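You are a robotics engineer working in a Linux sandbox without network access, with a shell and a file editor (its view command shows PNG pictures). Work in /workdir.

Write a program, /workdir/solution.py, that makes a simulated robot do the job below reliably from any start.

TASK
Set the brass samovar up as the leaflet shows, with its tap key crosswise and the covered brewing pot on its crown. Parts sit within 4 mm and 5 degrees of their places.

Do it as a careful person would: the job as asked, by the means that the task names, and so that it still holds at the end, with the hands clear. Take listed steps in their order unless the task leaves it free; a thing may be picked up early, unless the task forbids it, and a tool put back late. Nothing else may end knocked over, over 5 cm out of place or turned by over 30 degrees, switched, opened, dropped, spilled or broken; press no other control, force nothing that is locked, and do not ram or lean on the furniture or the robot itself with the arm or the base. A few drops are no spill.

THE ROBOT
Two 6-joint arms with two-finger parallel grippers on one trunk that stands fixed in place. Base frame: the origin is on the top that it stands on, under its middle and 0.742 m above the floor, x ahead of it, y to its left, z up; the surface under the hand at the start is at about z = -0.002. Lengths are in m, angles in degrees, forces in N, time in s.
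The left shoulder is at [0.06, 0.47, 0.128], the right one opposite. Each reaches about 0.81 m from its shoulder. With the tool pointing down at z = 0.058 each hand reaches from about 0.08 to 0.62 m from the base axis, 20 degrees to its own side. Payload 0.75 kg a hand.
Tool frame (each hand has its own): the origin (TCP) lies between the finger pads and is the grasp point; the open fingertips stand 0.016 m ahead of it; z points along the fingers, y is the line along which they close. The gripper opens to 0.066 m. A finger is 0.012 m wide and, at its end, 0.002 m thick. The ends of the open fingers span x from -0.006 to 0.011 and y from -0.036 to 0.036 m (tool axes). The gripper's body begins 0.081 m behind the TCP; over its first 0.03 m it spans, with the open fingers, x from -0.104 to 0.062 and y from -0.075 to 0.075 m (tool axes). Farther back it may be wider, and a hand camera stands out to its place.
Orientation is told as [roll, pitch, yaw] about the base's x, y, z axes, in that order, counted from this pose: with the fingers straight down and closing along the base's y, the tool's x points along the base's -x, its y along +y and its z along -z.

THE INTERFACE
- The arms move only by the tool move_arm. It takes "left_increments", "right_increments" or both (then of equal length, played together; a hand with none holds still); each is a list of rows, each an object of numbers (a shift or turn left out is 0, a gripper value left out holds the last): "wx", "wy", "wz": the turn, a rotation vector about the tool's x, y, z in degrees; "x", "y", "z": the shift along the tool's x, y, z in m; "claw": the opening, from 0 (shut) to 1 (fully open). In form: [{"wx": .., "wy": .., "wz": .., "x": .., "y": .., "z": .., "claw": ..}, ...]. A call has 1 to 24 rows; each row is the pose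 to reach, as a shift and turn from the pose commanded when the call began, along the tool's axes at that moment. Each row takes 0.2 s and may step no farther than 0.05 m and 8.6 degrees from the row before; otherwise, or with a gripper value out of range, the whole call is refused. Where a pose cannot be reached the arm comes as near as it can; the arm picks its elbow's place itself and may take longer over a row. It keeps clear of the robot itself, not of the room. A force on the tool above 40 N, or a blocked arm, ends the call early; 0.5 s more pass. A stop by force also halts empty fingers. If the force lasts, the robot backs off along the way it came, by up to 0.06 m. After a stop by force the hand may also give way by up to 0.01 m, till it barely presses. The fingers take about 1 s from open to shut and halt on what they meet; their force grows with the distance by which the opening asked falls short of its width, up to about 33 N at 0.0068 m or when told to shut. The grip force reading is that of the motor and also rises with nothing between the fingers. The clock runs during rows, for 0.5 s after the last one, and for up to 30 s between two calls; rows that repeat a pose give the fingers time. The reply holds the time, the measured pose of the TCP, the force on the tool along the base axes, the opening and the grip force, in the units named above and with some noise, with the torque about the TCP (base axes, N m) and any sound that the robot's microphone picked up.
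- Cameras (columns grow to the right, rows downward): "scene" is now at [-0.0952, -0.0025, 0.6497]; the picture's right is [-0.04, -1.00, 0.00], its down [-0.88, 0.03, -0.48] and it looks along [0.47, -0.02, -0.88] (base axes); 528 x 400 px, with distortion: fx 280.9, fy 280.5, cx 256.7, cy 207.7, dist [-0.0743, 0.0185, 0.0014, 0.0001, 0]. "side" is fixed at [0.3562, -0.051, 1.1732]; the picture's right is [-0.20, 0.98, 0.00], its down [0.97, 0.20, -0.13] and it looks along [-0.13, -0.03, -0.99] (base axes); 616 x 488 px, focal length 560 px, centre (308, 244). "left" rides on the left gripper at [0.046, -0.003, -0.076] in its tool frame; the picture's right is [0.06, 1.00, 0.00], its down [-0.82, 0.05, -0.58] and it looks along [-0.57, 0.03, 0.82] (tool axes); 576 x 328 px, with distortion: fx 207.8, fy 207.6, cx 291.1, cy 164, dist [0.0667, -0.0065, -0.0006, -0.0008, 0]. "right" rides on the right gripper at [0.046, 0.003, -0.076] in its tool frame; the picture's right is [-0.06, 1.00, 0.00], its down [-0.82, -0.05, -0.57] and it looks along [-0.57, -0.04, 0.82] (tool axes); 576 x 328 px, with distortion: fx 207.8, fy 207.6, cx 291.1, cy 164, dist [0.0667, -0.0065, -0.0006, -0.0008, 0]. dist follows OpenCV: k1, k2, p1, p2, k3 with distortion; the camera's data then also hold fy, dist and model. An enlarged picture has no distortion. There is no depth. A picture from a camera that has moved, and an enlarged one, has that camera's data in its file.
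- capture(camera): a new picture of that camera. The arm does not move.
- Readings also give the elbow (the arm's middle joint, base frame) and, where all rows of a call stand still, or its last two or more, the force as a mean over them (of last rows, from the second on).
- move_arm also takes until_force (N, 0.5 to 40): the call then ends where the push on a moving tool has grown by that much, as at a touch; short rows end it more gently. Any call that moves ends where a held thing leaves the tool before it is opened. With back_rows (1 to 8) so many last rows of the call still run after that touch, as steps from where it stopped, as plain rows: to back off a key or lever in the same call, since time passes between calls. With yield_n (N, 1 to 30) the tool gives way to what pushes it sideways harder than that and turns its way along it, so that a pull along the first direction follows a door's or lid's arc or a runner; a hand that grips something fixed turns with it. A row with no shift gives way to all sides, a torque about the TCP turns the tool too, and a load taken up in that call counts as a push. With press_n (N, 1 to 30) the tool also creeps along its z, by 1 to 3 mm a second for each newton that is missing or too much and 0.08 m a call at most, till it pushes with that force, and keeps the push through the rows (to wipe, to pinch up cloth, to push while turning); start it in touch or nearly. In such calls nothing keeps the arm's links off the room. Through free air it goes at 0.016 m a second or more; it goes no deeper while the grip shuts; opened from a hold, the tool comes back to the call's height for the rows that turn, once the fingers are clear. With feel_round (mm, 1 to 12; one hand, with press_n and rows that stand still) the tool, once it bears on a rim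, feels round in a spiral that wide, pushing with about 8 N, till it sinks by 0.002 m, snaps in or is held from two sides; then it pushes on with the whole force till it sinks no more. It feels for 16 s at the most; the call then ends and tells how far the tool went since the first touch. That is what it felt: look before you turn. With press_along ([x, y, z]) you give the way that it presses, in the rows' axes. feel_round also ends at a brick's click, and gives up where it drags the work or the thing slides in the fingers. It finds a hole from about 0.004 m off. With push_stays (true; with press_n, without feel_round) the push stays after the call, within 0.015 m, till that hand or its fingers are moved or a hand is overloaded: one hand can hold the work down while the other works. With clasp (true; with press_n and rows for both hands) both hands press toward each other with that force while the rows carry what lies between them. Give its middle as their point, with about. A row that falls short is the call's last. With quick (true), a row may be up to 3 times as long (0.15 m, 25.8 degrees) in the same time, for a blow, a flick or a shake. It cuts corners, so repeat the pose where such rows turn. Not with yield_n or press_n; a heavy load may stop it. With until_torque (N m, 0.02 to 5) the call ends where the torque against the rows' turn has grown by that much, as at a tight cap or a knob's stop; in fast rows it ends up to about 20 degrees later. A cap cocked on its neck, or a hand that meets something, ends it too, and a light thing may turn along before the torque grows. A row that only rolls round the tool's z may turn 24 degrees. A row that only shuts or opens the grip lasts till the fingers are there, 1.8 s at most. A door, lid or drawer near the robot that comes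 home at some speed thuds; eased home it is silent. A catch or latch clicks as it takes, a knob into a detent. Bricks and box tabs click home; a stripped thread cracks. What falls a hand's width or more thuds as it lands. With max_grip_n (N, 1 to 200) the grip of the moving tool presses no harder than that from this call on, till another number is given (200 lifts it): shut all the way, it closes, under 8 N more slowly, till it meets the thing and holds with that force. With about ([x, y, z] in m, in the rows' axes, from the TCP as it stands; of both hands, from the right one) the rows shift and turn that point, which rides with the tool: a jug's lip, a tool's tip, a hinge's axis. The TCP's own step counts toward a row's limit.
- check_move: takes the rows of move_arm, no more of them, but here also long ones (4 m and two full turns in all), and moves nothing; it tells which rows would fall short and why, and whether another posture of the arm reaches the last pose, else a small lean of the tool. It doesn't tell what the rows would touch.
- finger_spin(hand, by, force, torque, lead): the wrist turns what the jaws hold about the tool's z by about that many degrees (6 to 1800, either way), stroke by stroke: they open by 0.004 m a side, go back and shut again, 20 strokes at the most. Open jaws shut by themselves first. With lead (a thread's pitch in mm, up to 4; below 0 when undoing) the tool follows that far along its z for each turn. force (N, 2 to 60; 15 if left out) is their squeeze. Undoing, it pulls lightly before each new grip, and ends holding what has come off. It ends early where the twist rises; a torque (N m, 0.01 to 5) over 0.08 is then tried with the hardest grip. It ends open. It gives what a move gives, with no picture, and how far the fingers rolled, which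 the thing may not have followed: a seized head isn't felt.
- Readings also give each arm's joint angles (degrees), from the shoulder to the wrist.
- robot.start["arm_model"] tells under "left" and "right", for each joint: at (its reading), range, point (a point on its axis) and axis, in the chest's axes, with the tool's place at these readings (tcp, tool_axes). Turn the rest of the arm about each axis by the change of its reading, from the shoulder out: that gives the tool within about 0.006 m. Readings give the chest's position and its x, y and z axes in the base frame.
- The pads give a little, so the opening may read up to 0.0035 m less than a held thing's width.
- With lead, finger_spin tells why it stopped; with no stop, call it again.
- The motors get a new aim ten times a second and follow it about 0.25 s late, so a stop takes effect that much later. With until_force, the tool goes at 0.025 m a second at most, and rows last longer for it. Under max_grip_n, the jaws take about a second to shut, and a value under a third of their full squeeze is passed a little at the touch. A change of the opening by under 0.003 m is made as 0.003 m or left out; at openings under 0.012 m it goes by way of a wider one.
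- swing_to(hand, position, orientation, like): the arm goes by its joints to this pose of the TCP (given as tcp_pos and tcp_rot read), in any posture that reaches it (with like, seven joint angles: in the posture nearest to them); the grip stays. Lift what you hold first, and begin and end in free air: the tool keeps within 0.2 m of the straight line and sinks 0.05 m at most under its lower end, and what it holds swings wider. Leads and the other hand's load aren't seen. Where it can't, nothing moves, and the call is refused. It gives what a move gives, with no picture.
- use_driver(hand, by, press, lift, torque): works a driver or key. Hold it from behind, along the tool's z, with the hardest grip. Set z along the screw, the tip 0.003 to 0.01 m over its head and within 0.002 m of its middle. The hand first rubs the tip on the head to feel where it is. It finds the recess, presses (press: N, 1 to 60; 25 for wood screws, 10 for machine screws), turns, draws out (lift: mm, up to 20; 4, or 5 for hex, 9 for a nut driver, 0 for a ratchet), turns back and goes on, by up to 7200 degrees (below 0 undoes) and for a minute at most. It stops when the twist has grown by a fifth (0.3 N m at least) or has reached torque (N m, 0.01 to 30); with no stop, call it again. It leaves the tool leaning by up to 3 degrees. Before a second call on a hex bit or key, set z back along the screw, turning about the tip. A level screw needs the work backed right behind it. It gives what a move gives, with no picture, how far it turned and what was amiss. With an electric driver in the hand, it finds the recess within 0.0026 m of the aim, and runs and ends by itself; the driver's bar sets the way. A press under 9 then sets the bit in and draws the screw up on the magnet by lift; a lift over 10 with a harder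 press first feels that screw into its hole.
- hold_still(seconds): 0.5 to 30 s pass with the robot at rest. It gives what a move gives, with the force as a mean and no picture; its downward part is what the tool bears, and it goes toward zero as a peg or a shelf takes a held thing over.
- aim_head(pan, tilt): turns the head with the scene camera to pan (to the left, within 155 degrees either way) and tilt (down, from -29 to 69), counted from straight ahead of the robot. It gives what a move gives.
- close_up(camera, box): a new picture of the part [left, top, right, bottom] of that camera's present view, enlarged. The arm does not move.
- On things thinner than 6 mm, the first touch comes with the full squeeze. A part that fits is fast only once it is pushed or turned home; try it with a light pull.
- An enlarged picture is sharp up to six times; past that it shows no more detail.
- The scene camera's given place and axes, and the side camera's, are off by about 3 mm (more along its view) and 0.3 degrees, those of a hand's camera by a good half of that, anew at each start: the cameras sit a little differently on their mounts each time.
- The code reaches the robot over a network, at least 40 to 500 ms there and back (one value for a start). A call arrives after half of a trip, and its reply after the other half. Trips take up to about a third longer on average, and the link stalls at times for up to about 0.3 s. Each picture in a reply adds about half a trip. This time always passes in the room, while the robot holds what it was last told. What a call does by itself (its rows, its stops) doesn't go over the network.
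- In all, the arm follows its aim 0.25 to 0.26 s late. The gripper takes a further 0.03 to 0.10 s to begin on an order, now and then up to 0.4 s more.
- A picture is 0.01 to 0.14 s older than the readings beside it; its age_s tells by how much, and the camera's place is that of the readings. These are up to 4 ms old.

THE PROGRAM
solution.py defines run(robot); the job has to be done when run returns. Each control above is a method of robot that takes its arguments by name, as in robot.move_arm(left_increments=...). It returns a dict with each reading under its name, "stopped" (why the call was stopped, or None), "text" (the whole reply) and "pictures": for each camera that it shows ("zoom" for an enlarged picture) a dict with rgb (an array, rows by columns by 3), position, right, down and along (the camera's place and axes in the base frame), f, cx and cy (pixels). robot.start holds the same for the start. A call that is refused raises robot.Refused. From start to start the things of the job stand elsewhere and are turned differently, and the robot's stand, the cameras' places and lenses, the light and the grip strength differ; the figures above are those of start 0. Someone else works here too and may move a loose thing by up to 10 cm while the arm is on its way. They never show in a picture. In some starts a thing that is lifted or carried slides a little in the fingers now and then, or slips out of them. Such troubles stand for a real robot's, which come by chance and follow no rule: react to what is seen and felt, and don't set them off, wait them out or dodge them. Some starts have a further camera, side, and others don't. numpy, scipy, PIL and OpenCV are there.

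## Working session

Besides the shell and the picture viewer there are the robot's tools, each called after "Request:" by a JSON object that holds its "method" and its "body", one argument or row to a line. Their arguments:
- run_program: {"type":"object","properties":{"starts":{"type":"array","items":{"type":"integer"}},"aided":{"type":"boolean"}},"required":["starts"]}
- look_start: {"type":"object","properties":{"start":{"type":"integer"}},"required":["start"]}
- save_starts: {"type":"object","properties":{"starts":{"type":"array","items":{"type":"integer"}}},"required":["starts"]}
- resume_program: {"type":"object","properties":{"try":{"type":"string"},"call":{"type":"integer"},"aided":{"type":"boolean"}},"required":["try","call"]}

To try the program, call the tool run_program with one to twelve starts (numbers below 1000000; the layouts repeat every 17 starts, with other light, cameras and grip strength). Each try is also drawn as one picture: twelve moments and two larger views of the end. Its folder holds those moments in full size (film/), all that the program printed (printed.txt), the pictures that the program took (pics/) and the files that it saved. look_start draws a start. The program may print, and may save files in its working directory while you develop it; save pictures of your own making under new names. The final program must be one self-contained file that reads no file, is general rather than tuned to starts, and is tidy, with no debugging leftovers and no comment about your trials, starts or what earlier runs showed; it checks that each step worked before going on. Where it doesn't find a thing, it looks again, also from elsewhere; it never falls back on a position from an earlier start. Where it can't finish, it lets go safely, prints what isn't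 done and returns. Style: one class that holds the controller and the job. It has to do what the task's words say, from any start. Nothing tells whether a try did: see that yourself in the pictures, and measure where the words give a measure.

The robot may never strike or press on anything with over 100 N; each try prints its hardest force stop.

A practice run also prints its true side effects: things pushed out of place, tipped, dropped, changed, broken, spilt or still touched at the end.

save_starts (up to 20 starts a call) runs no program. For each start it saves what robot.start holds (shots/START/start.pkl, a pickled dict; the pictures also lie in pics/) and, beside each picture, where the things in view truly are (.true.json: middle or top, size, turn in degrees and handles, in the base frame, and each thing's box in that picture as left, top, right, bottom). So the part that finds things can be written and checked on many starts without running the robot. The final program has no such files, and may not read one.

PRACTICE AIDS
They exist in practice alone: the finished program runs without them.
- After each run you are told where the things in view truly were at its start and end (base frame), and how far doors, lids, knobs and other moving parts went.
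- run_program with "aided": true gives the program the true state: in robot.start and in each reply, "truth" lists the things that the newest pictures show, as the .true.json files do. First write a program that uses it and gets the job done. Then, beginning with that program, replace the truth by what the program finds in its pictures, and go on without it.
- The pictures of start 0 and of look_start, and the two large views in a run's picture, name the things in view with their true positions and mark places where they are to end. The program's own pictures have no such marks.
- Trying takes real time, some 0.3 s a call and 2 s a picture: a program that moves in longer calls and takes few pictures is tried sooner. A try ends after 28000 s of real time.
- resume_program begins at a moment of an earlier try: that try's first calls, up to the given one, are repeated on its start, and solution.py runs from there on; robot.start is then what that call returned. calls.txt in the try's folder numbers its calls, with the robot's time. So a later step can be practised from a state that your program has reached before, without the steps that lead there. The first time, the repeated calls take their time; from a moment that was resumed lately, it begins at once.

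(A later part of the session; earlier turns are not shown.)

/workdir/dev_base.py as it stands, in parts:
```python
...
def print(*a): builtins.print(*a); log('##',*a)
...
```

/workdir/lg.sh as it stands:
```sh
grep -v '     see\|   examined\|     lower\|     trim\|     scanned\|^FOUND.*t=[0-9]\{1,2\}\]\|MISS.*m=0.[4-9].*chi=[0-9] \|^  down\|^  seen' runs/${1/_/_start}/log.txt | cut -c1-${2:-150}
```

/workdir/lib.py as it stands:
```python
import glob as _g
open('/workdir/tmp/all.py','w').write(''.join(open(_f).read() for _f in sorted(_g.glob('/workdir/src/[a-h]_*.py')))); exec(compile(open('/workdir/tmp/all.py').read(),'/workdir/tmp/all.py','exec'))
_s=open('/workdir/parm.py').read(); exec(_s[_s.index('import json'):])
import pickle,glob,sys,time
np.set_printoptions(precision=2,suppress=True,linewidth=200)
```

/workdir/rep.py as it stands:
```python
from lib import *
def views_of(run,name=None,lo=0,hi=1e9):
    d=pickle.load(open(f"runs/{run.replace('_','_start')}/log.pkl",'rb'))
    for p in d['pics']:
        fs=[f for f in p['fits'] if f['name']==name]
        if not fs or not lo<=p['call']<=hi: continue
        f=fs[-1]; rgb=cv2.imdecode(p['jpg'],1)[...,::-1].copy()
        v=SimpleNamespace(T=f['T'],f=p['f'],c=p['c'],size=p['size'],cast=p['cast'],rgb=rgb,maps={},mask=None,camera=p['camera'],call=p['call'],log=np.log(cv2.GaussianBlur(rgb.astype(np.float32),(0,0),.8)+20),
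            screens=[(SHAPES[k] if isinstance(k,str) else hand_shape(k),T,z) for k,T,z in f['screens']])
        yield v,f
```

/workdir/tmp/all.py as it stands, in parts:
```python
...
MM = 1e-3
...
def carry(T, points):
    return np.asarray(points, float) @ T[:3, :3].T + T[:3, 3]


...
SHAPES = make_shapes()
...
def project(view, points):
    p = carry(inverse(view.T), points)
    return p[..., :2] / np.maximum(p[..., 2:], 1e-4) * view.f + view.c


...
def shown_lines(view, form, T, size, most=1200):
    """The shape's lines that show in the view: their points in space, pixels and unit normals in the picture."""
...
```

```bash
cd /workdir && for r in 021_start210 021_start211 021_start212 022_start221; do grep 'FOUND samovar' runs/$r/log.txt; done; sh lg.sh 021_211 150 | head -40; sed -n '/PLAN key/,/PLAN lid/p' runs/021_start211/log.txt | grep -v 'examined\|scanned\|see \(lid\|pot\|crown\|cover\|leaf\|peg\)' | cut -c1-130 | head -90
```

```text
FOUND samovar [12 t=9] at [273.4 -82.2 111.1] yaw=-77 tilt=0 size=0.984 
FOUND samovar [13 t=10] at [155.6  13.1 108.7] yaw=-80 tilt=0 size=0.946 
FOUND samovar [13 t=10] at [324.7  12.8 109.1] yaw=-110 tilt=0 size=0.948 
FOUND samovar [14 t=14] at [222.4 -59.6 120. ] yaw=-93 tilt=0 size=1.057 
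PLAN key [60 t=10] cost=6.2 left heading=0 tilt=20 spot=None turn=0
  gripped key [71 t=186] width=3.6 force=32.6 off=[ 0.3  0.1 -0.6  0.1 -0.   0.3]
  entry key [89 t=207] [-0.5 -0.1 25.1  0.4  0.1 -0.3] size=0.948
## Setback: the key does not go down to its seat.
PLAN key [104 t=220] cost=4.1 left heading=0 tilt=20 spot=None turn=0
  entry key [124 t=256] [ 0.2  0.4 26.8  0.7 -0.2 -0.5] size=0.948
## Setback: the key does not go down to its seat.
PLAN key [141 t=267] cost=4.0 left heading=0 tilt=20 spot=None turn=0
  entry key [153 t=285] [-0.   0.  25.2  0.6  0.3 -0.1] size=0.948
    MISS key     scene  [165 t=303] m=0.59 n=163 chi=13 d=[ 1.8 -1.1 -1.9  2.1 -1.5  1.   1.8] 
  released key [165 t=303] [ 1.5  1.3 -0.1  0.4 -2.1  0.2] size=0.948
PLAN lid [179 t=317] cost=4.5 left heading=300 tilt=-10 spot=None turn=180
  gripped lid [188 t=339] width=51.3 force=32.5 off=[-0.2 -0.6 -0.9 -0.1  0.4 -0.4]
## Setback: the left arm was stopped (stopped in row 6 (left hand): the held thing left the tool; the commanded pose is now the measured one).
FOUND lid [204 t=353] at [365.9 279.6  20.7] yaw=115 tilt=8 size=0.948 
PLAN lid [208 t=353] cost=4.5 left heading=300 tilt=-10 spot=None turn=180
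  gripped lid [216 t=384] width=51.3 force=33.3 off=[-0.1  0.1 -1.   0.   0.2 -0.1]
    MISS lid     left   [218 t=385] m=0.18 n=253 chi=1 d=[-0.5 -0.8 -1.5 -1.1 -0.2 -0.  -0.1] 
    MISS lid     side   [220 t=385] m=0.06 n=333 chi=0 d=[-0.1  0.1 -0.8  0.   0.1  0.2  0.1] 
    MISS lid     right  [221 t=385] m=0.15 n=408 chi=0 d=[ 0.   0.  -0.3 -0.1  0.2  0.5  0.1] 
    MISS lid     left   [222 t=385] m=0.31 n=306 chi=7 d=[  6.3   7.4 -18.1  25.8  22.8  25.4  -0.3] 
## Setback: the left arm was stopped (stopped in row 1 (left hand): the held thing left the tool; the commanded pose is now the measured one).
FOUND lid [238 t=406] at [367.4 283.   20.4] yaw=114 tilt=8 size=0.947 
PLAN lid [242 t=406] cost=4.5 left heading=300 tilt=-10 spot=None turn=180
  gripped lid [251 t=438] width=51.3 force=32.7 off=[-0.7 -0.2 -0.5  0.  -0.1 -0.1]
  entry lid [271 t=460] [-0.4  0.  39.8 -0.   0.4 -0. ] size=0.947
  released lid [282 t=473] [-0.4  0.4  0.1 -0.3  0.   0.3] size=0.948
PLAN crown [296 t=485] cost=4.7 right heading=135 tilt=10 spot=None turn=15
  gripped crown [311 t=518] width=52.0 force=32.8 off=[ 0.4 -0.6  0.2  0.   0.2 -0.5]
  entry crown [331 t=547] [-0.4 -0.4 21.1 -0.1  0.3  0.1] size=0.947
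  released crown [340 t=558] [-0.2 -0.2 -0.4 -0.   0.2  0.3] size=0.947
PLAN pot [355 t=567] cost=4.1 right heading=30 tilt=-50 spot=None turn=0
  gripped pot [366 t=592] width=47.5 force=33.3 off=[-0.   1.5 -0.1  0.2  0.1  0.1]
  entry pot [384 t=619] [ 0.2  0.3 10.6 -0.2  0.1 -0.2] size=0.948
  released pot [392 t=627] [-0.2 -0.4  0.5 -0.2 -0.2 -0.3] size=0.948
PLAN cover [406 t=639] cost=7.5 right heading=150 tilt=-30 spot=None turn=150
  gripped cover [419 t=670] width=12.7 force=33.2 off=[ 0.8 -1.   0.5 -0.2 -0.  -0. ]
  entry cover [440 t=699] [-0.7 -0.1  9.3 -0.3  0.7 -0.2] size=0.948
  released cover [448 t=708] [0.1 0.2 0.  0.3 0.1 0.1] size=0.948
## The samovar is set up.
PLAN key [60 t=10] cost=6.2 left heading=0 tilt=20 spot=None turn=0
     see samovar scene  [62 t=172] m=0.86 n=684 chi=0 d=[-0.   0.  -0.1  0.  -0.  -0.  -0.1] 
     see key     scene  [63 t=172] m=0.85 n=165 chi=2 d=[-0.8  0.3 -3.2 -0.   0.  -0.3 -1. ] 
     see key     left   [66 t=179] m=0.84 n=198 chi=6 d=[-8.4 -3.1 -5.4 -0.6  0.2 -0.   0.5] 
     see key     left   [69 t=182] m=0.83 n=195 chi=0 d=[ 0.2  0.1 -0.2  0.   0.   0.1 -0.2] 
  gripped key [71 t=186] width=3.6 force=32.6 off=[ 0.3  0.1 -0.6  0.1 -0.   0.3]
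     see key     left   [73 t=188] m=0.79 n=193 chi=0 d=[-0.1 -0.1 -0.4 -0.2 -0.1  0.7 -0. ] 
     see key     side   [74 t=188] m=0.82 n=157 chi=1 d=[ 0.2 -0.3  0.3 -0.   0.3 -0.4 -0.4] 
     see samovar scene  [77 t=195] m=0.86 n=683 chi=0 d=[-0.   0.1 -0.   0.   0.  -0.  -0.1] 
     see samovar scene  [79 t=197] m=0.85 n=594 chi=0 d=[-0.  0. -0. -0.  0. -0. -0.] 
     see samovar left   [80 t=197] m=0.90 n=225 chi=1 d=[ 1.4 -0.2  1.1 -0.  -0.4 -0.1  0.1] 
     see key     left   [80 t=197] m=0.77 n=145 chi=2 d=[ 0.2 -1.5 -1.2  0.4 -0.3  0.2 -0.5] 
     see samovar side   [81 t=197] m=0.83 n=519 chi=0 d=[-0.1 -0.1  0.1 -0.   0.1  0.   0. ] 
     see key     side   [81 t=197] m=0.74 n=148 chi=4 d=[-0.8  2.   2.6 -0.3  0.2 -0.2 -2.5] 
     see samovar scene  [83 t=202] m=0.84 n=585 chi=0 d=[ 0.1 -0.  -0.   0.  -0.  -0.  -0. ] 
     see samovar left   [84 t=202] m=0.83 n=193 chi=0 d=[ 0.1  0.2 -0.  -0.   0.   0.2 -0. ] 
     see key     left   [84 t=202] m=0.78 n=148 chi=10 d=[-0.6  0.8 -2.2  1.   0.3 -0.4 -0.4] 
     see samovar side   [85 t=202] m=0.82 n=478 chi=0 d=[-0.1 -0.   0.  -0.   0.   0.   0. ] 
     see key     side   [85 t=202] m=0.74 n=150 chi=3 d=[ 0.3 -0.  -0.3 -0.1  0.2 -0.4 -2.2] 
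     see samovar scene  [87 t=207] m=0.83 n=578 chi=0 d=[ 0.1 -0.  -0.   0.  -0.  -0.  -0. ] 
     see samovar left   [88 t=207] m=0.84 n=171 chi=0 d=[ 0.2 -0.2  0.2 -0.1 -0.   0.   0. ] 
     see key     left   [88 t=207] m=0.74 n=179 chi=1 d=[-0.1 -0.  -0.3  1.   0.3  0.2 -0.3] 
     see samovar side   [89 t=207] m=0.81 n=449 chi=0 d=[-0.1 -0.   0.1 -0.  -0.  -0.   0.1] 
     see key     side   [89 t=207] m=0.72 n=146 chi=2 d=[ 0.2 -0.  -0.1  0.5  1.   0.3 -1.3] 
  entry key [89 t=207] [-0.5 -0.1 25.1  0.4  0.1 -0.3] size=0.948
     lower [90 t=212] asked,went,depth=[13.   8.2 25.1]
     lower [91 t=213] asked,went,depth=[26.   8.2 25.1]
  down key [91 t=213] [-1.4  0.3 16.9  0.4  0.2 -0.2] size=0.948
     see samovar scene  [92 t=213] m=0.84 n=578 chi=0 d=[-0. -0. -0.  0.  0. -0. -0.] 
     see samovar left   [93 t=213] m=0.82 n=158 chi=1 d=[0.2 0.7 0.1 0.1 0.  0.2 0. ] 
     see key     left   [93 t=213] m=0.77 n=199 chi=0 d=[ 0.8  0.2 -0.   0.5 -0.2 -0.2  0. ] 
     see samovar side   [94 t=213] m=0.78 n=423 chi=1 d=[-0.2 -0.2 -0.  -0.  -0.  -0.1  0.1] 
     see key     side   [94 t=213] m=0.68 n=132 chi=2 d=[ 1.6 -1.6 -1.5 -0.  -0.3 -0.8 -1.3] 
  seen key [94 t=213] [-0.7  0.7 17.4  0.7  0.  -0.4] size=0.948
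## Setback: the key does not go down to its seat.
     see samovar scene  [97 t=220] m=0.84 n=595 chi=0 d=[-0. -0. -0.  0. -0. -0. -0.] 
     see samovar side   [98 t=220] m=0.83 n=516 chi=0 d=[-0.1 -0.1 -0.  -0.   0.   0.   0. ] 
PLAN key [104 t=220] cost=4.1 left heading=0 tilt=20 spot=None turn=0
     see samovar scene  [106 t=229] m=0.85 n=600 chi=0 d=[-0.1  0.  -0.7 -0.  -0.   0.   0. ] 
     see samovar left   [107 t=229] m=0.88 n=227 chi=0 d=[-0.2  0.1 -0.1  0.1  0.1 -0.   0. ] 
     see key     left   [107 t=229] m=0.76 n=189 chi=1 d=[-0.3 -1.  -0.4 -0.5 -0.1 -0.1 -0.2] 
     see samovar side   [108 t=229] m=0.82 n=521 chi=0 d=[-0.1 -0.1  0.  -0.  -0.  -0.   0. ] 
     see key     side   [108 t=229] m=0.74 n=150 chi=4 d=[ 0.4  0.1  0.5 -0.4  0.   0.1 -2.1] 
     see samovar scene  [110 t=234] m=0.84 n=589 chi=0 d=[ 0.  0. -0.  0. -0. -0. -0.] 
     see samovar left   [111 t=234] m=0.85 n=199 chi=0 d=[-0.1  0.2  0.   0.1  0.   0.1  0. ] 
     see key     left   [111 t=234] m=0.75 n=201 chi=7 d=[ 1.1  0.5 -1.5  0.1  0.  -0.  -0.8] 
     see samovar side   [112 t=234] m=0.83 n=484 chi=0 d=[-0.1 -0.   0.  -0.  -0.   0.   0.1] 
     see key     side   [112 t=234] m=0.71 n=152 chi=5 d=[ 0.2  0.9  0.4  0.3 -0.3 -0.5 -2.3] 
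     see samovar scene  [114 t=239] m=0.84 n=574 chi=0 d=[ 0.  0. -0. -0. -0. -0. -0.] 
     see samovar left   [115 t=239] m=0.83 n=173 chi=0 d=[ 0.3 -0.1 -0.1 -0.1 -0.   0.  -0. ] 
     see key     left   [115 t=239] m=0.77 n=205 chi=4 d=[-0.4 -0.4  0.   1.5  0.2 -0.3 -0.2] 
     see samovar side   [116 t=239] m=0.80 n=450 chi=0 d=[-0.1 -0.   0.1 -0.  -0.   0.   0.1] 
     see key     side   [116 t=239] m=0.71 n=146 chi=2 d=[ 1.  -1.8 -1.4  0.4  0.6  0.2 -1.1] 
     trim [117 t=244] [-1.1  1.2  0.2] [-0.  0.  0.] [0.8, -4.6, -0.5]
     trim [118 t=246] [-1.4  0.7  2.5] [ 0. -0.  0.] [0.3, -5.0, -1.1]
     trim [119 t=248] [ 0.  -0.8  1.7] [0. 0. 0.] [0.9, 1.0, -2.9]
     trim [120 t=249] [0.9 0.2 0.3] [ 0.  0. -0.] [-0.4, -3.3, -0.4]
     trim [121 t=251] [ 1.1  2.2 -2. ] [ 0. -0.  0.] [0.4, -5.1, -1.7]
     trim [122 t=252] [ 0.4 -1.5  1.4] [-0. -0. -0.] [0.6, 4.0, -2.1]
     trim [123 t=254] [-0.2 -1.1 -0.4] [ 0. -0. -0.] [0.2, 4.0, -2.3]
     trim [124 t=256] [ 0.  -0.2 -1.8] [ 0.   0.2 -1.9] [-0.1, 3.2, -0.6]
  entry key [124 t=256] [ 0.2  0.4 26.8  0.7 -0.2 -0.5] size=0.948
     lower [125 t=257] asked,went,depth=[13.  12.8 26.8]
     lower [126 t=259] asked,went,depth=[26.  21.1 26.8]
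     lower [127 t=260] asked,went,depth=[29.8 21.1 26.8]
     lower [128 t=261] asked,went,depth=[32.8 21.1 26.8]
  down key [128 t=261] [ 0.9  0.2  5.7  0.6 -0.2 -0.4] size=0.948
     see samovar scene  [129 t=261] m=0.84 n=565 chi=0 d=[-0.1  0.1  0.   0.   0.  -0.1 -0. ] 
     see samovar left   [130 t=261] m=0.84 n=151 chi=1 d=[ 0.1  0.1 -0.3  0.1  0.2  0.2 -0. ] 
     see key     left   [130 t=261] m=0.71 n=183 chi=0 d=[-0.7 -0.  -0.1  0.6  0.4 -0.  -0. ] 
     see samovar side   [131 t=261] m=0.80 n=381 chi=0 d=[-0.1  0.   0.1 -0.  -0.   0.   0.1] 
     see key     side   [131 t=261] m=0.71 n=102 chi=0 d=[-0.2  0.8  0.7  0.2  0.1 -0.4 -0.8] 
  seen key [131 t=261] [ 0.2  0.2  5.8  1.1  0.1 -0.4] size=0.948
## Setback: the key does not go down to its seat.
     see samovar scene  [134 t=267] m=0.82 n=592 chi=3 d=[-0.2  0.4 -0.6  0.   0.  -0.3  0. ] 
     see samovar side   [135 t=267] m=0.83 n=522 chi=5 d=[-0.   0.2 -0.2  0.  -0.  -0.5  0. ] 
PLAN key [141 t=267] cost=4.0 left heading=0 tilt=20 spot=None turn=0
     see samovar scene  [143 t=276] m=0.83 n=603 chi=2 d=[-0.1  0.3 -0.6  0.   0.  -0.3  0. ] 
     see samovar left   [144 t=276] m=0.89 n=232 chi=5 d=[ 0.2  1.  -0.1  0.3  0.1 -0.3  0. ] 
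     see key     left   [144 t=276] m=0.78 n=147 chi=0 d=[ 0.1 -1.  -0.  -0.8 -0.2  0.2 -0.3] 
     see samovar side   [145 t=276] m=0.83 n=523 chi=3 d=[-0.1  0.1 -0.1  0.  -0.  -0.3  0. ] 
     see key     side   [145 t=276] m=0.76 n=148 chi=4 d=[ 1.5 -1.3 -1.6 -0.2 -0.  -0.2 -1.8] 
     see samovar scene  [147 t=280] m=0.84 n=592 chi=1 d=[-0.1  0.2  0.   0.   0.  -0.2 -0. ] 
     see samovar left   [148 t=280] m=0.84 n=198 chi=2 d=[-0.1  0.  -0.6  0.1  0.2 -0.2  0.1] 
     see key     left   [148 t=280] m=0.73 n=195 chi=0 d=[-0.2  0.  -0.4  0.4 -0.  -0.3 -0.2] 
     see samovar side   [149 t=280] m=0.83 n=486 chi=2 d=[-0.1  0.1 -0.  -0.  -0.  -0.3  0.1] 
     see key     side   [149 t=280] m=0.74 n=148 chi=4 d=[ 0.5  0.2 -0.  -0.1 -0.1 -0.1 -1.9] 
     see samovar scene  [151 t=285] m=0.84 n=579 chi=1 d=[-0.1  0.1  0.   0.   0.  -0.2 -0. ] 
     see samovar left   [152 t=285] m=0.83 n=173 chi=1 d=[ 0.2 -0.4  0.3 -0.1 -0.  -0.1  0. ] 
     see key     left   [152 t=285] m=0.77 n=147 chi=2 d=[-0.3 -0.2 -0.3  1.1  0.4 -0.3 -0. ] 
```

```bash
cd /workdir && sed -n '/PLAN key/,/PLAN lid/p' runs/022_start219/log.txt | grep -v 'examined\|scanned\|see \(lid\|pot\|crown\|cover\|leaf\|peg\)' | cut -c1-130 | head -90
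```

```text
PLAN key [52 t=9] cost=5.0 left heading=90 tilt=-20 spot=None turn=180
     see key     left   [55 t=181] m=0.89 n=164 chi=1 d=[-2.4  0.9 -0.4 -0.   0.2 -0.2 -0.1] 
     see key     left   [58 t=183] m=0.97 n=95 chi=0 d=[-0.  -0.1  0.   0.  -0.  -0.1  0. ] 
     trim [60 t=187] [-1.6  0.4 -0.3] [0. 0. 0.] [3.1, 0.8, -0.6]
  gripped key [61 t=188] width=27.9 force=23.3 off=[-0.7 -0.5 -2.5 -0.1  0.2 -0.2]
     see key     left   [63 t=190] m=0.87 n=156 chi=0 d=[-0.7 -0.2 -0.2  0.1  0.3 -0.1 -0. ] 
     see key     side   [64 t=190] m=0.84 n=218 chi=1 d=[ 0.5  0.   0.4 -0.2 -0.4 -0.  -0.3] 
     see samovar scene  [68 t=202] m=0.88 n=669 chi=0 d=[ 0.1 -0.2 -0.1 -0.  -0.1 -0.   0. ] 
     see samovar scene  [70 t=205] m=0.84 n=636 chi=0 d=[ 0.1 -0.1  0.1 -0.  -0.1 -0.   0. ] 
     see samovar left   [71 t=205] m=0.86 n=138 chi=3 d=[-2.5 -0.8 -0.3 -0.1 -0.1 -0.7 -0. ] 
     see key     left   [71 t=205] m=0.63 n=152 chi=19 d=[ 6.1 -2.4 -1.  -3.6 -4.7 -0.9 -0.1] 
     see samovar scene  [72 t=205] m=0.84 n=629 chi=0 d=[ 0.2 -0.  -0.  -0.  -0.1  0.  -0. ] 
     see key     scene  [72 t=205] m=0.65 n=113 chi=12 d=[ 2.4  0.5 -2.5 -0.4 -4.6  1.6 -2.7] 
     see samovar right  [73 t=205] m=0.80 n=774 chi=4 d=[-0.1  0.3  0.2 -0.3 -0.  -0.1 -0.1] 
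     see key     right  [73 t=205] m=0.63 n=212 chi=16 d=[ 1.6 -1.8 -2.8  0.9 -3.2  0.4 -0.8] 
     see samovar scene  [75 t=211] m=0.87 n=632 chi=0 d=[ 0.1 -0.1  0.1 -0.  -0.   0.  -0. ] 
     see samovar left   [76 t=211] m=0.85 n=96 chi=6 d=[ 0.9  0.6 -0.8  0.3 -0.4  0.2 -0.4] 
     see key     left   [76 t=211] m=0.81 n=158 chi=8 d=[ 1.5 -0.3 -1.9 -0.1 -2.7  0.2 -1.4] 
     see samovar scene  [77 t=211] m=0.86 n=634 chi=0 d=[ 0.2 -0.1  0.1  0.  -0.  -0.  -0. ] 
     see key     scene  [77 t=211] m=0.72 n=80 chi=4 d=[ 1.   0.7 -0.5  0.1 -2.1  0.4 -2. ] 
     see samovar scene  [79 t=215] m=0.86 n=624 chi=0 d=[ 0.2 -0.1 -0.  -0.  -0.1  0.  -0. ] 
     see samovar left   [80 t=215] m=0.85 n=82 chi=0 d=[ 0.3 -0.1  0.2 -0.1 -0.1  0.   0.1] 
     see key     left   [80 t=215] m=0.82 n=159 chi=2 d=[ 0.4  0.6 -0.8  0.7 -1.2 -0.3 -0.8] 
     see samovar right  [81 t=215] m=0.80 n=767 chi=2 d=[-0.1  0.   0.1 -0.3 -0.  -0.  -0. ] 
    MISS key     right  [81 t=215] m=0.60 n=179 chi=3 d=[-0.5  0.4  0.2 -1.9  0.1  0.1 -2.6] 
     see key     right  [81 t=215] m=0.60 n=179 chi=3 d=[-0.5  0.4  0.2 -1.9  0.1  0.1 -2.6] 
     trim [82 t=219] [ 1.3  0.7 -1.3] [ 0. -0.  0.] [-0.5, -0.3, -1.0]
     trim [83 t=220] [ 0.5 -0.3  2.4] [-0. -0. -0.] [-0.1, -1.6, -2.1]
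  entry key [83 t=220] [ 0.7  0.9 25.5  0.3 -0.2 -0.1] size=0.961
     lower [84 t=222] asked,went,depth=[13.  13.2 25.5]
     lower [85 t=224] asked,went,depth=[26.  24.8 25.5]
     lower [86 t=224] asked,went,depth=[29.  25.4 25.5]
  down key [86 t=224] [ 2.   1.7  0.1  0.1 -0.5  0.4] size=0.961
     see samovar scene  [87 t=224] m=0.86 n=607 chi=2 d=[ 0.4  0.3 -0.  -0.  -0.1 -0.6  0. ] 
     see key     left   [88 t=224] m=0.84 n=145 chi=2 d=[-0.9  1.5 -0.9  2.2  1.1 -0.6 -0.5] 
     see samovar scene  [89 t=224] m=0.85 n=609 chi=0 d=[ 0.2 -0.  -0.  -0.  -0.1 -0.  -0. ] 
MOVED [89 t=224] key scene 0.7045797109603882 0.8545292615890503 [-5.3 -1.8 -7.2 -2.3  4.9 -0.3]
     see key     scene  [89 t=224] m=0.85 n=58 chi=0 d=[-5.3 -1.8 -7.2 -2.3  4.9 -0.3 -2.5] 
  seen key [89 t=224] [-3.   3.6 -0.1  2.1  5.  -0.2] size=0.961
## Setback: the key does not go down to its seat.
     see samovar scene  [92 t=230] m=0.85 n=638 chi=1 d=[ 0.1 -0.  -0.6 -0.  -0.1 -0.1  0. ] 
     see samovar side   [93 t=230] m=0.84 n=728 chi=0 d=[-0.2  0.1 -0.  -0.   0.  -0.  -0. ] 
PLAN key [99 t=230] cost=2.8 left heading=90 tilt=-20 spot=None turn=180
     see samovar scene  [101 t=238] m=0.86 n=631 chi=0 d=[ 0.1  0.  -0.  -0.  -0.1 -0.1 -0. ] 
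     see samovar left   [102 t=238] m=0.83 n=151 chi=0 d=[-0.3  0.9  0.1  0.2 -0.   0.1  0. ] 
     see key     left   [102 t=238] m=0.81 n=154 chi=6 d=[ 3.6 -2.4 -2.1 -1.3 -4.2  1.3 -0.3] 
     see samovar scene  [103 t=238] m=0.85 n=632 chi=0 d=[ 0.2 -0.  -0.6 -0.  -0.1 -0.1  0. ] 
     see key     scene  [103 t=238] m=0.74 n=98 chi=3 d=[ 0.8  0.3 -3.2  0.4 -2.   1.  -1.3] 
     see samovar right  [104 t=238] m=0.81 n=773 chi=2 d=[-0.3  0.1  0.1 -0.2  0.  -0.1 -0. ] 
     see key     right  [104 t=238] m=0.67 n=200 chi=9 d=[-0.1  0.5  5.4 -0.4  0.8 -0.7 -0.6] 
     see samovar scene  [106 t=243] m=0.86 n=624 chi=0 d=[ 0.1 -0.  -0.   0.  -0.  -0.  -0. ] 
     see samovar left   [107 t=243] m=0.83 n=99 chi=0 d=[-0.1  0.1  0.1 -0.   0.1 -0.   0. ] 
     see key     left   [107 t=243] m=0.82 n=157 chi=3 d=[ 0.4 -0.7 -1.1  0.1 -0.9 -0.1 -1.1] 
     see samovar scene  [108 t=243] m=0.85 n=624 chi=0 d=[ 0.1  0.  -0.   0.  -0.  -0.  -0. ] 
     see key     scene  [108 t=243] m=0.65 n=84 chi=1 d=[ 0.1  0.3 -0.2  0.  -0.6  0.5 -0.7] 
     see samovar scene  [110 t=247] m=0.86 n=611 chi=0 d=[ 0.2 -0.1 -0.  -0.  -0.1 -0.  -0. ] 
     see samovar left   [111 t=247] m=0.90 n=81 chi=1 d=[ 0.4  1.1  0.4  0.3 -0.1  0.3  0.4] 
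     see key     left   [111 t=247] m=0.84 n=157 chi=2 d=[-0.4 -0.2 -1.4 -0.3  0.  -0.3 -0.7] 
     see samovar right  [112 t=247] m=0.79 n=767 chi=2 d=[-0.1  0.2 -0.2 -0.2 -0.  -0.  -0.1] 
     see key     right  [112 t=247] m=0.61 n=185 chi=3 d=[-0.6 -0.1 -0.4 -2.5  0.4  0.7 -1.6] 
     trim [113 t=251] [-1.   0.5 -0.7] [-0. -0.  0.] [1.9, -2.0, 2.9]
     trim [114 t=252] [-0.7 -0.6  1.4] [-0. -0.  0.] [0.6, -1.0, -2.1]
     trim [115 t=254] [-0.  -0.8  1.6] [ 0. -0.  0.] [0.9, 1.2, -2.9]
     trim [116 t=256] [ 0.8 -0.8  1.3] [0. 0. 0.] [-0.2, 0.8, -3.0]
  entry key [116 t=256] [-0.8 -0.3 24.9 -0.1  0.3 -0.2] size=0.961
     lower [117 t=257] asked,went,depth=[13.  10.9 24.9]
     lower [118 t=259] asked,went,depth=[26.  24.8 24.9]
     lower [119 t=260] asked,went,depth=[29.  24.9 24.9]
  down key [119 t=260] [ 0.6 -0.2  0.  -0.4  0.   0.1] size=0.961
     see samovar scene  [120 t=260] m=0.86 n=607 chi=0 d=[ 0.2 -0.1 -0.  -0.  -0.1 -0.  -0. ] 
     see samovar left   [121 t=260] m=0.90 n=62 chi=1 d=[ 0.6  0.2  0.2  0.  -0.3 -0.   0. ] 
     see key     left   [121 t=260] m=0.81 n=158 chi=1 d=[-0.2 -1.6 -0.2 -1.6  0.1  1.  -0. ] 
     see samovar scene  [122 t=260] m=0.86 n=607 chi=0 d=[ 0.2 -0.1 -0.  -0.  -0.1  0.  -0. ] 
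    MISS key     scene  [122 t=260] m=0.58 n=68 chi=1 d=[-0.7 -0.2  0.5 -0.3  0.4 -1.4  5.5] 
     see key     scene  [122 t=260] m=0.58 n=68 chi=1 d=[-0.7 -0.2  0.5 -0.3  0.4 -1.4  5.5] 
  seen key [122 t=260] [ 0.4 -1.7 -0.  -1.6 -0.2  1.1] size=0.961
     see samovar left   [125 t=267] m=0.73 n=92 chi=1 d=[-0.1  1.  -0.1  0.5 -0.2  0.2 -0. ] 
     see key     left   [125 t=267] m=0.64 n=165 chi=3 d=[ 1.2  1.9  2.7  2.1 -0.7 -1.   1. ] 
     see samovar scene  [126 t=267] m=0.85 n=628 chi=0 d=[ 0.3  0.1 -0.   0.  -0.   0.   0. ] 
     see key     scene  [126 t=267] m=0.63 n=162 chi=1 d=[-0.2 -0.1  0.5 -0.3  0.3  0.2  2.2] 
  released key [126 t=267] [ 1.6 -0.2  2.1 -0.1 -1.   0.2] size=0.961
     see samovar scene  [127 t=267] m=0.86 n=627 chi=0 d=[ 0.2  0.  -0.  -0.  -0.   0.  -0. ] 
     see samovar side   [128 t=267] m=0.85 n=781 chi=0 d=[-0.1 -0.  -0.1 -0.   0.   0.   0. ] 
     see key     scene  [132 t=278] m=0.71 n=169 chi=1 d=[-0.5 -0.1  0.8 -0.3  0.7 -0.   0.7] 
     see key     side   [133 t=278] m=0.78 n=175 chi=6 d=[-1.7 -1.   0.5  0.3  0.6  0.2  0. ] 
PLAN lid [140 t=278] cost=4.4 left heading=0 tilt=-10 spot=None turn=180
```

```bash
cd /workdir && cat > t31.py <<'EOF'
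from rep import *
import glob
out=[]
for r in sorted(glob.glob('runs/02[0-2]_start*')):
    run=r[5:].replace('_start','_'); vs=[(v,f) for v,f in views_of(run,'leaflet') if f['match']>.8]
    if not vs: print(run,'none'); continue
    up=np.array([0,.502,.865]); P=np.array([u*X+w*up+6*Z for u,w in((-210,301),(210,301),(210,0),(-210,0))])*MM
    def q(vf):
        v,f=vf; return len(shown_lines(v,SHAPES['leaflet'],f['found'],1)[0])*(1.0 if v.camera in('scene','side') else .5)/np.linalg.norm(v.T[:3,3]-f['found'][:3,3])**.3
    v,f=max(vs,key=q)
    H=cv2.getPerspectiveTransform(np.float32(project(v,carry(f['found'],P))),np.float32([[0,0],[840,0],[840,602],[0,602]]))
    im=cv2.warpPerspective(v.rgb,H,(840,602)); cv2.putText(im,run,(560,40),0,1.2,(255,0,0),2); out.append(im)
    cv2.imwrite(f'tmp/leaf_{run}.png',im[...,::-1])
while len(out)%5: out.append(0*out[0])
m=np.vstack([np.hstack([cv2.resize(i,(380,272),interpolation=cv2.INTER_AREA) for i in out[k:k+5]]) for k in range(0,len(out),5)])
cv2.imwrite('tmp/leaves.png',m[...,::-1])
EOF
OMP_NUM_THREADS=1 python t31.py
```

```text
(no output)
```

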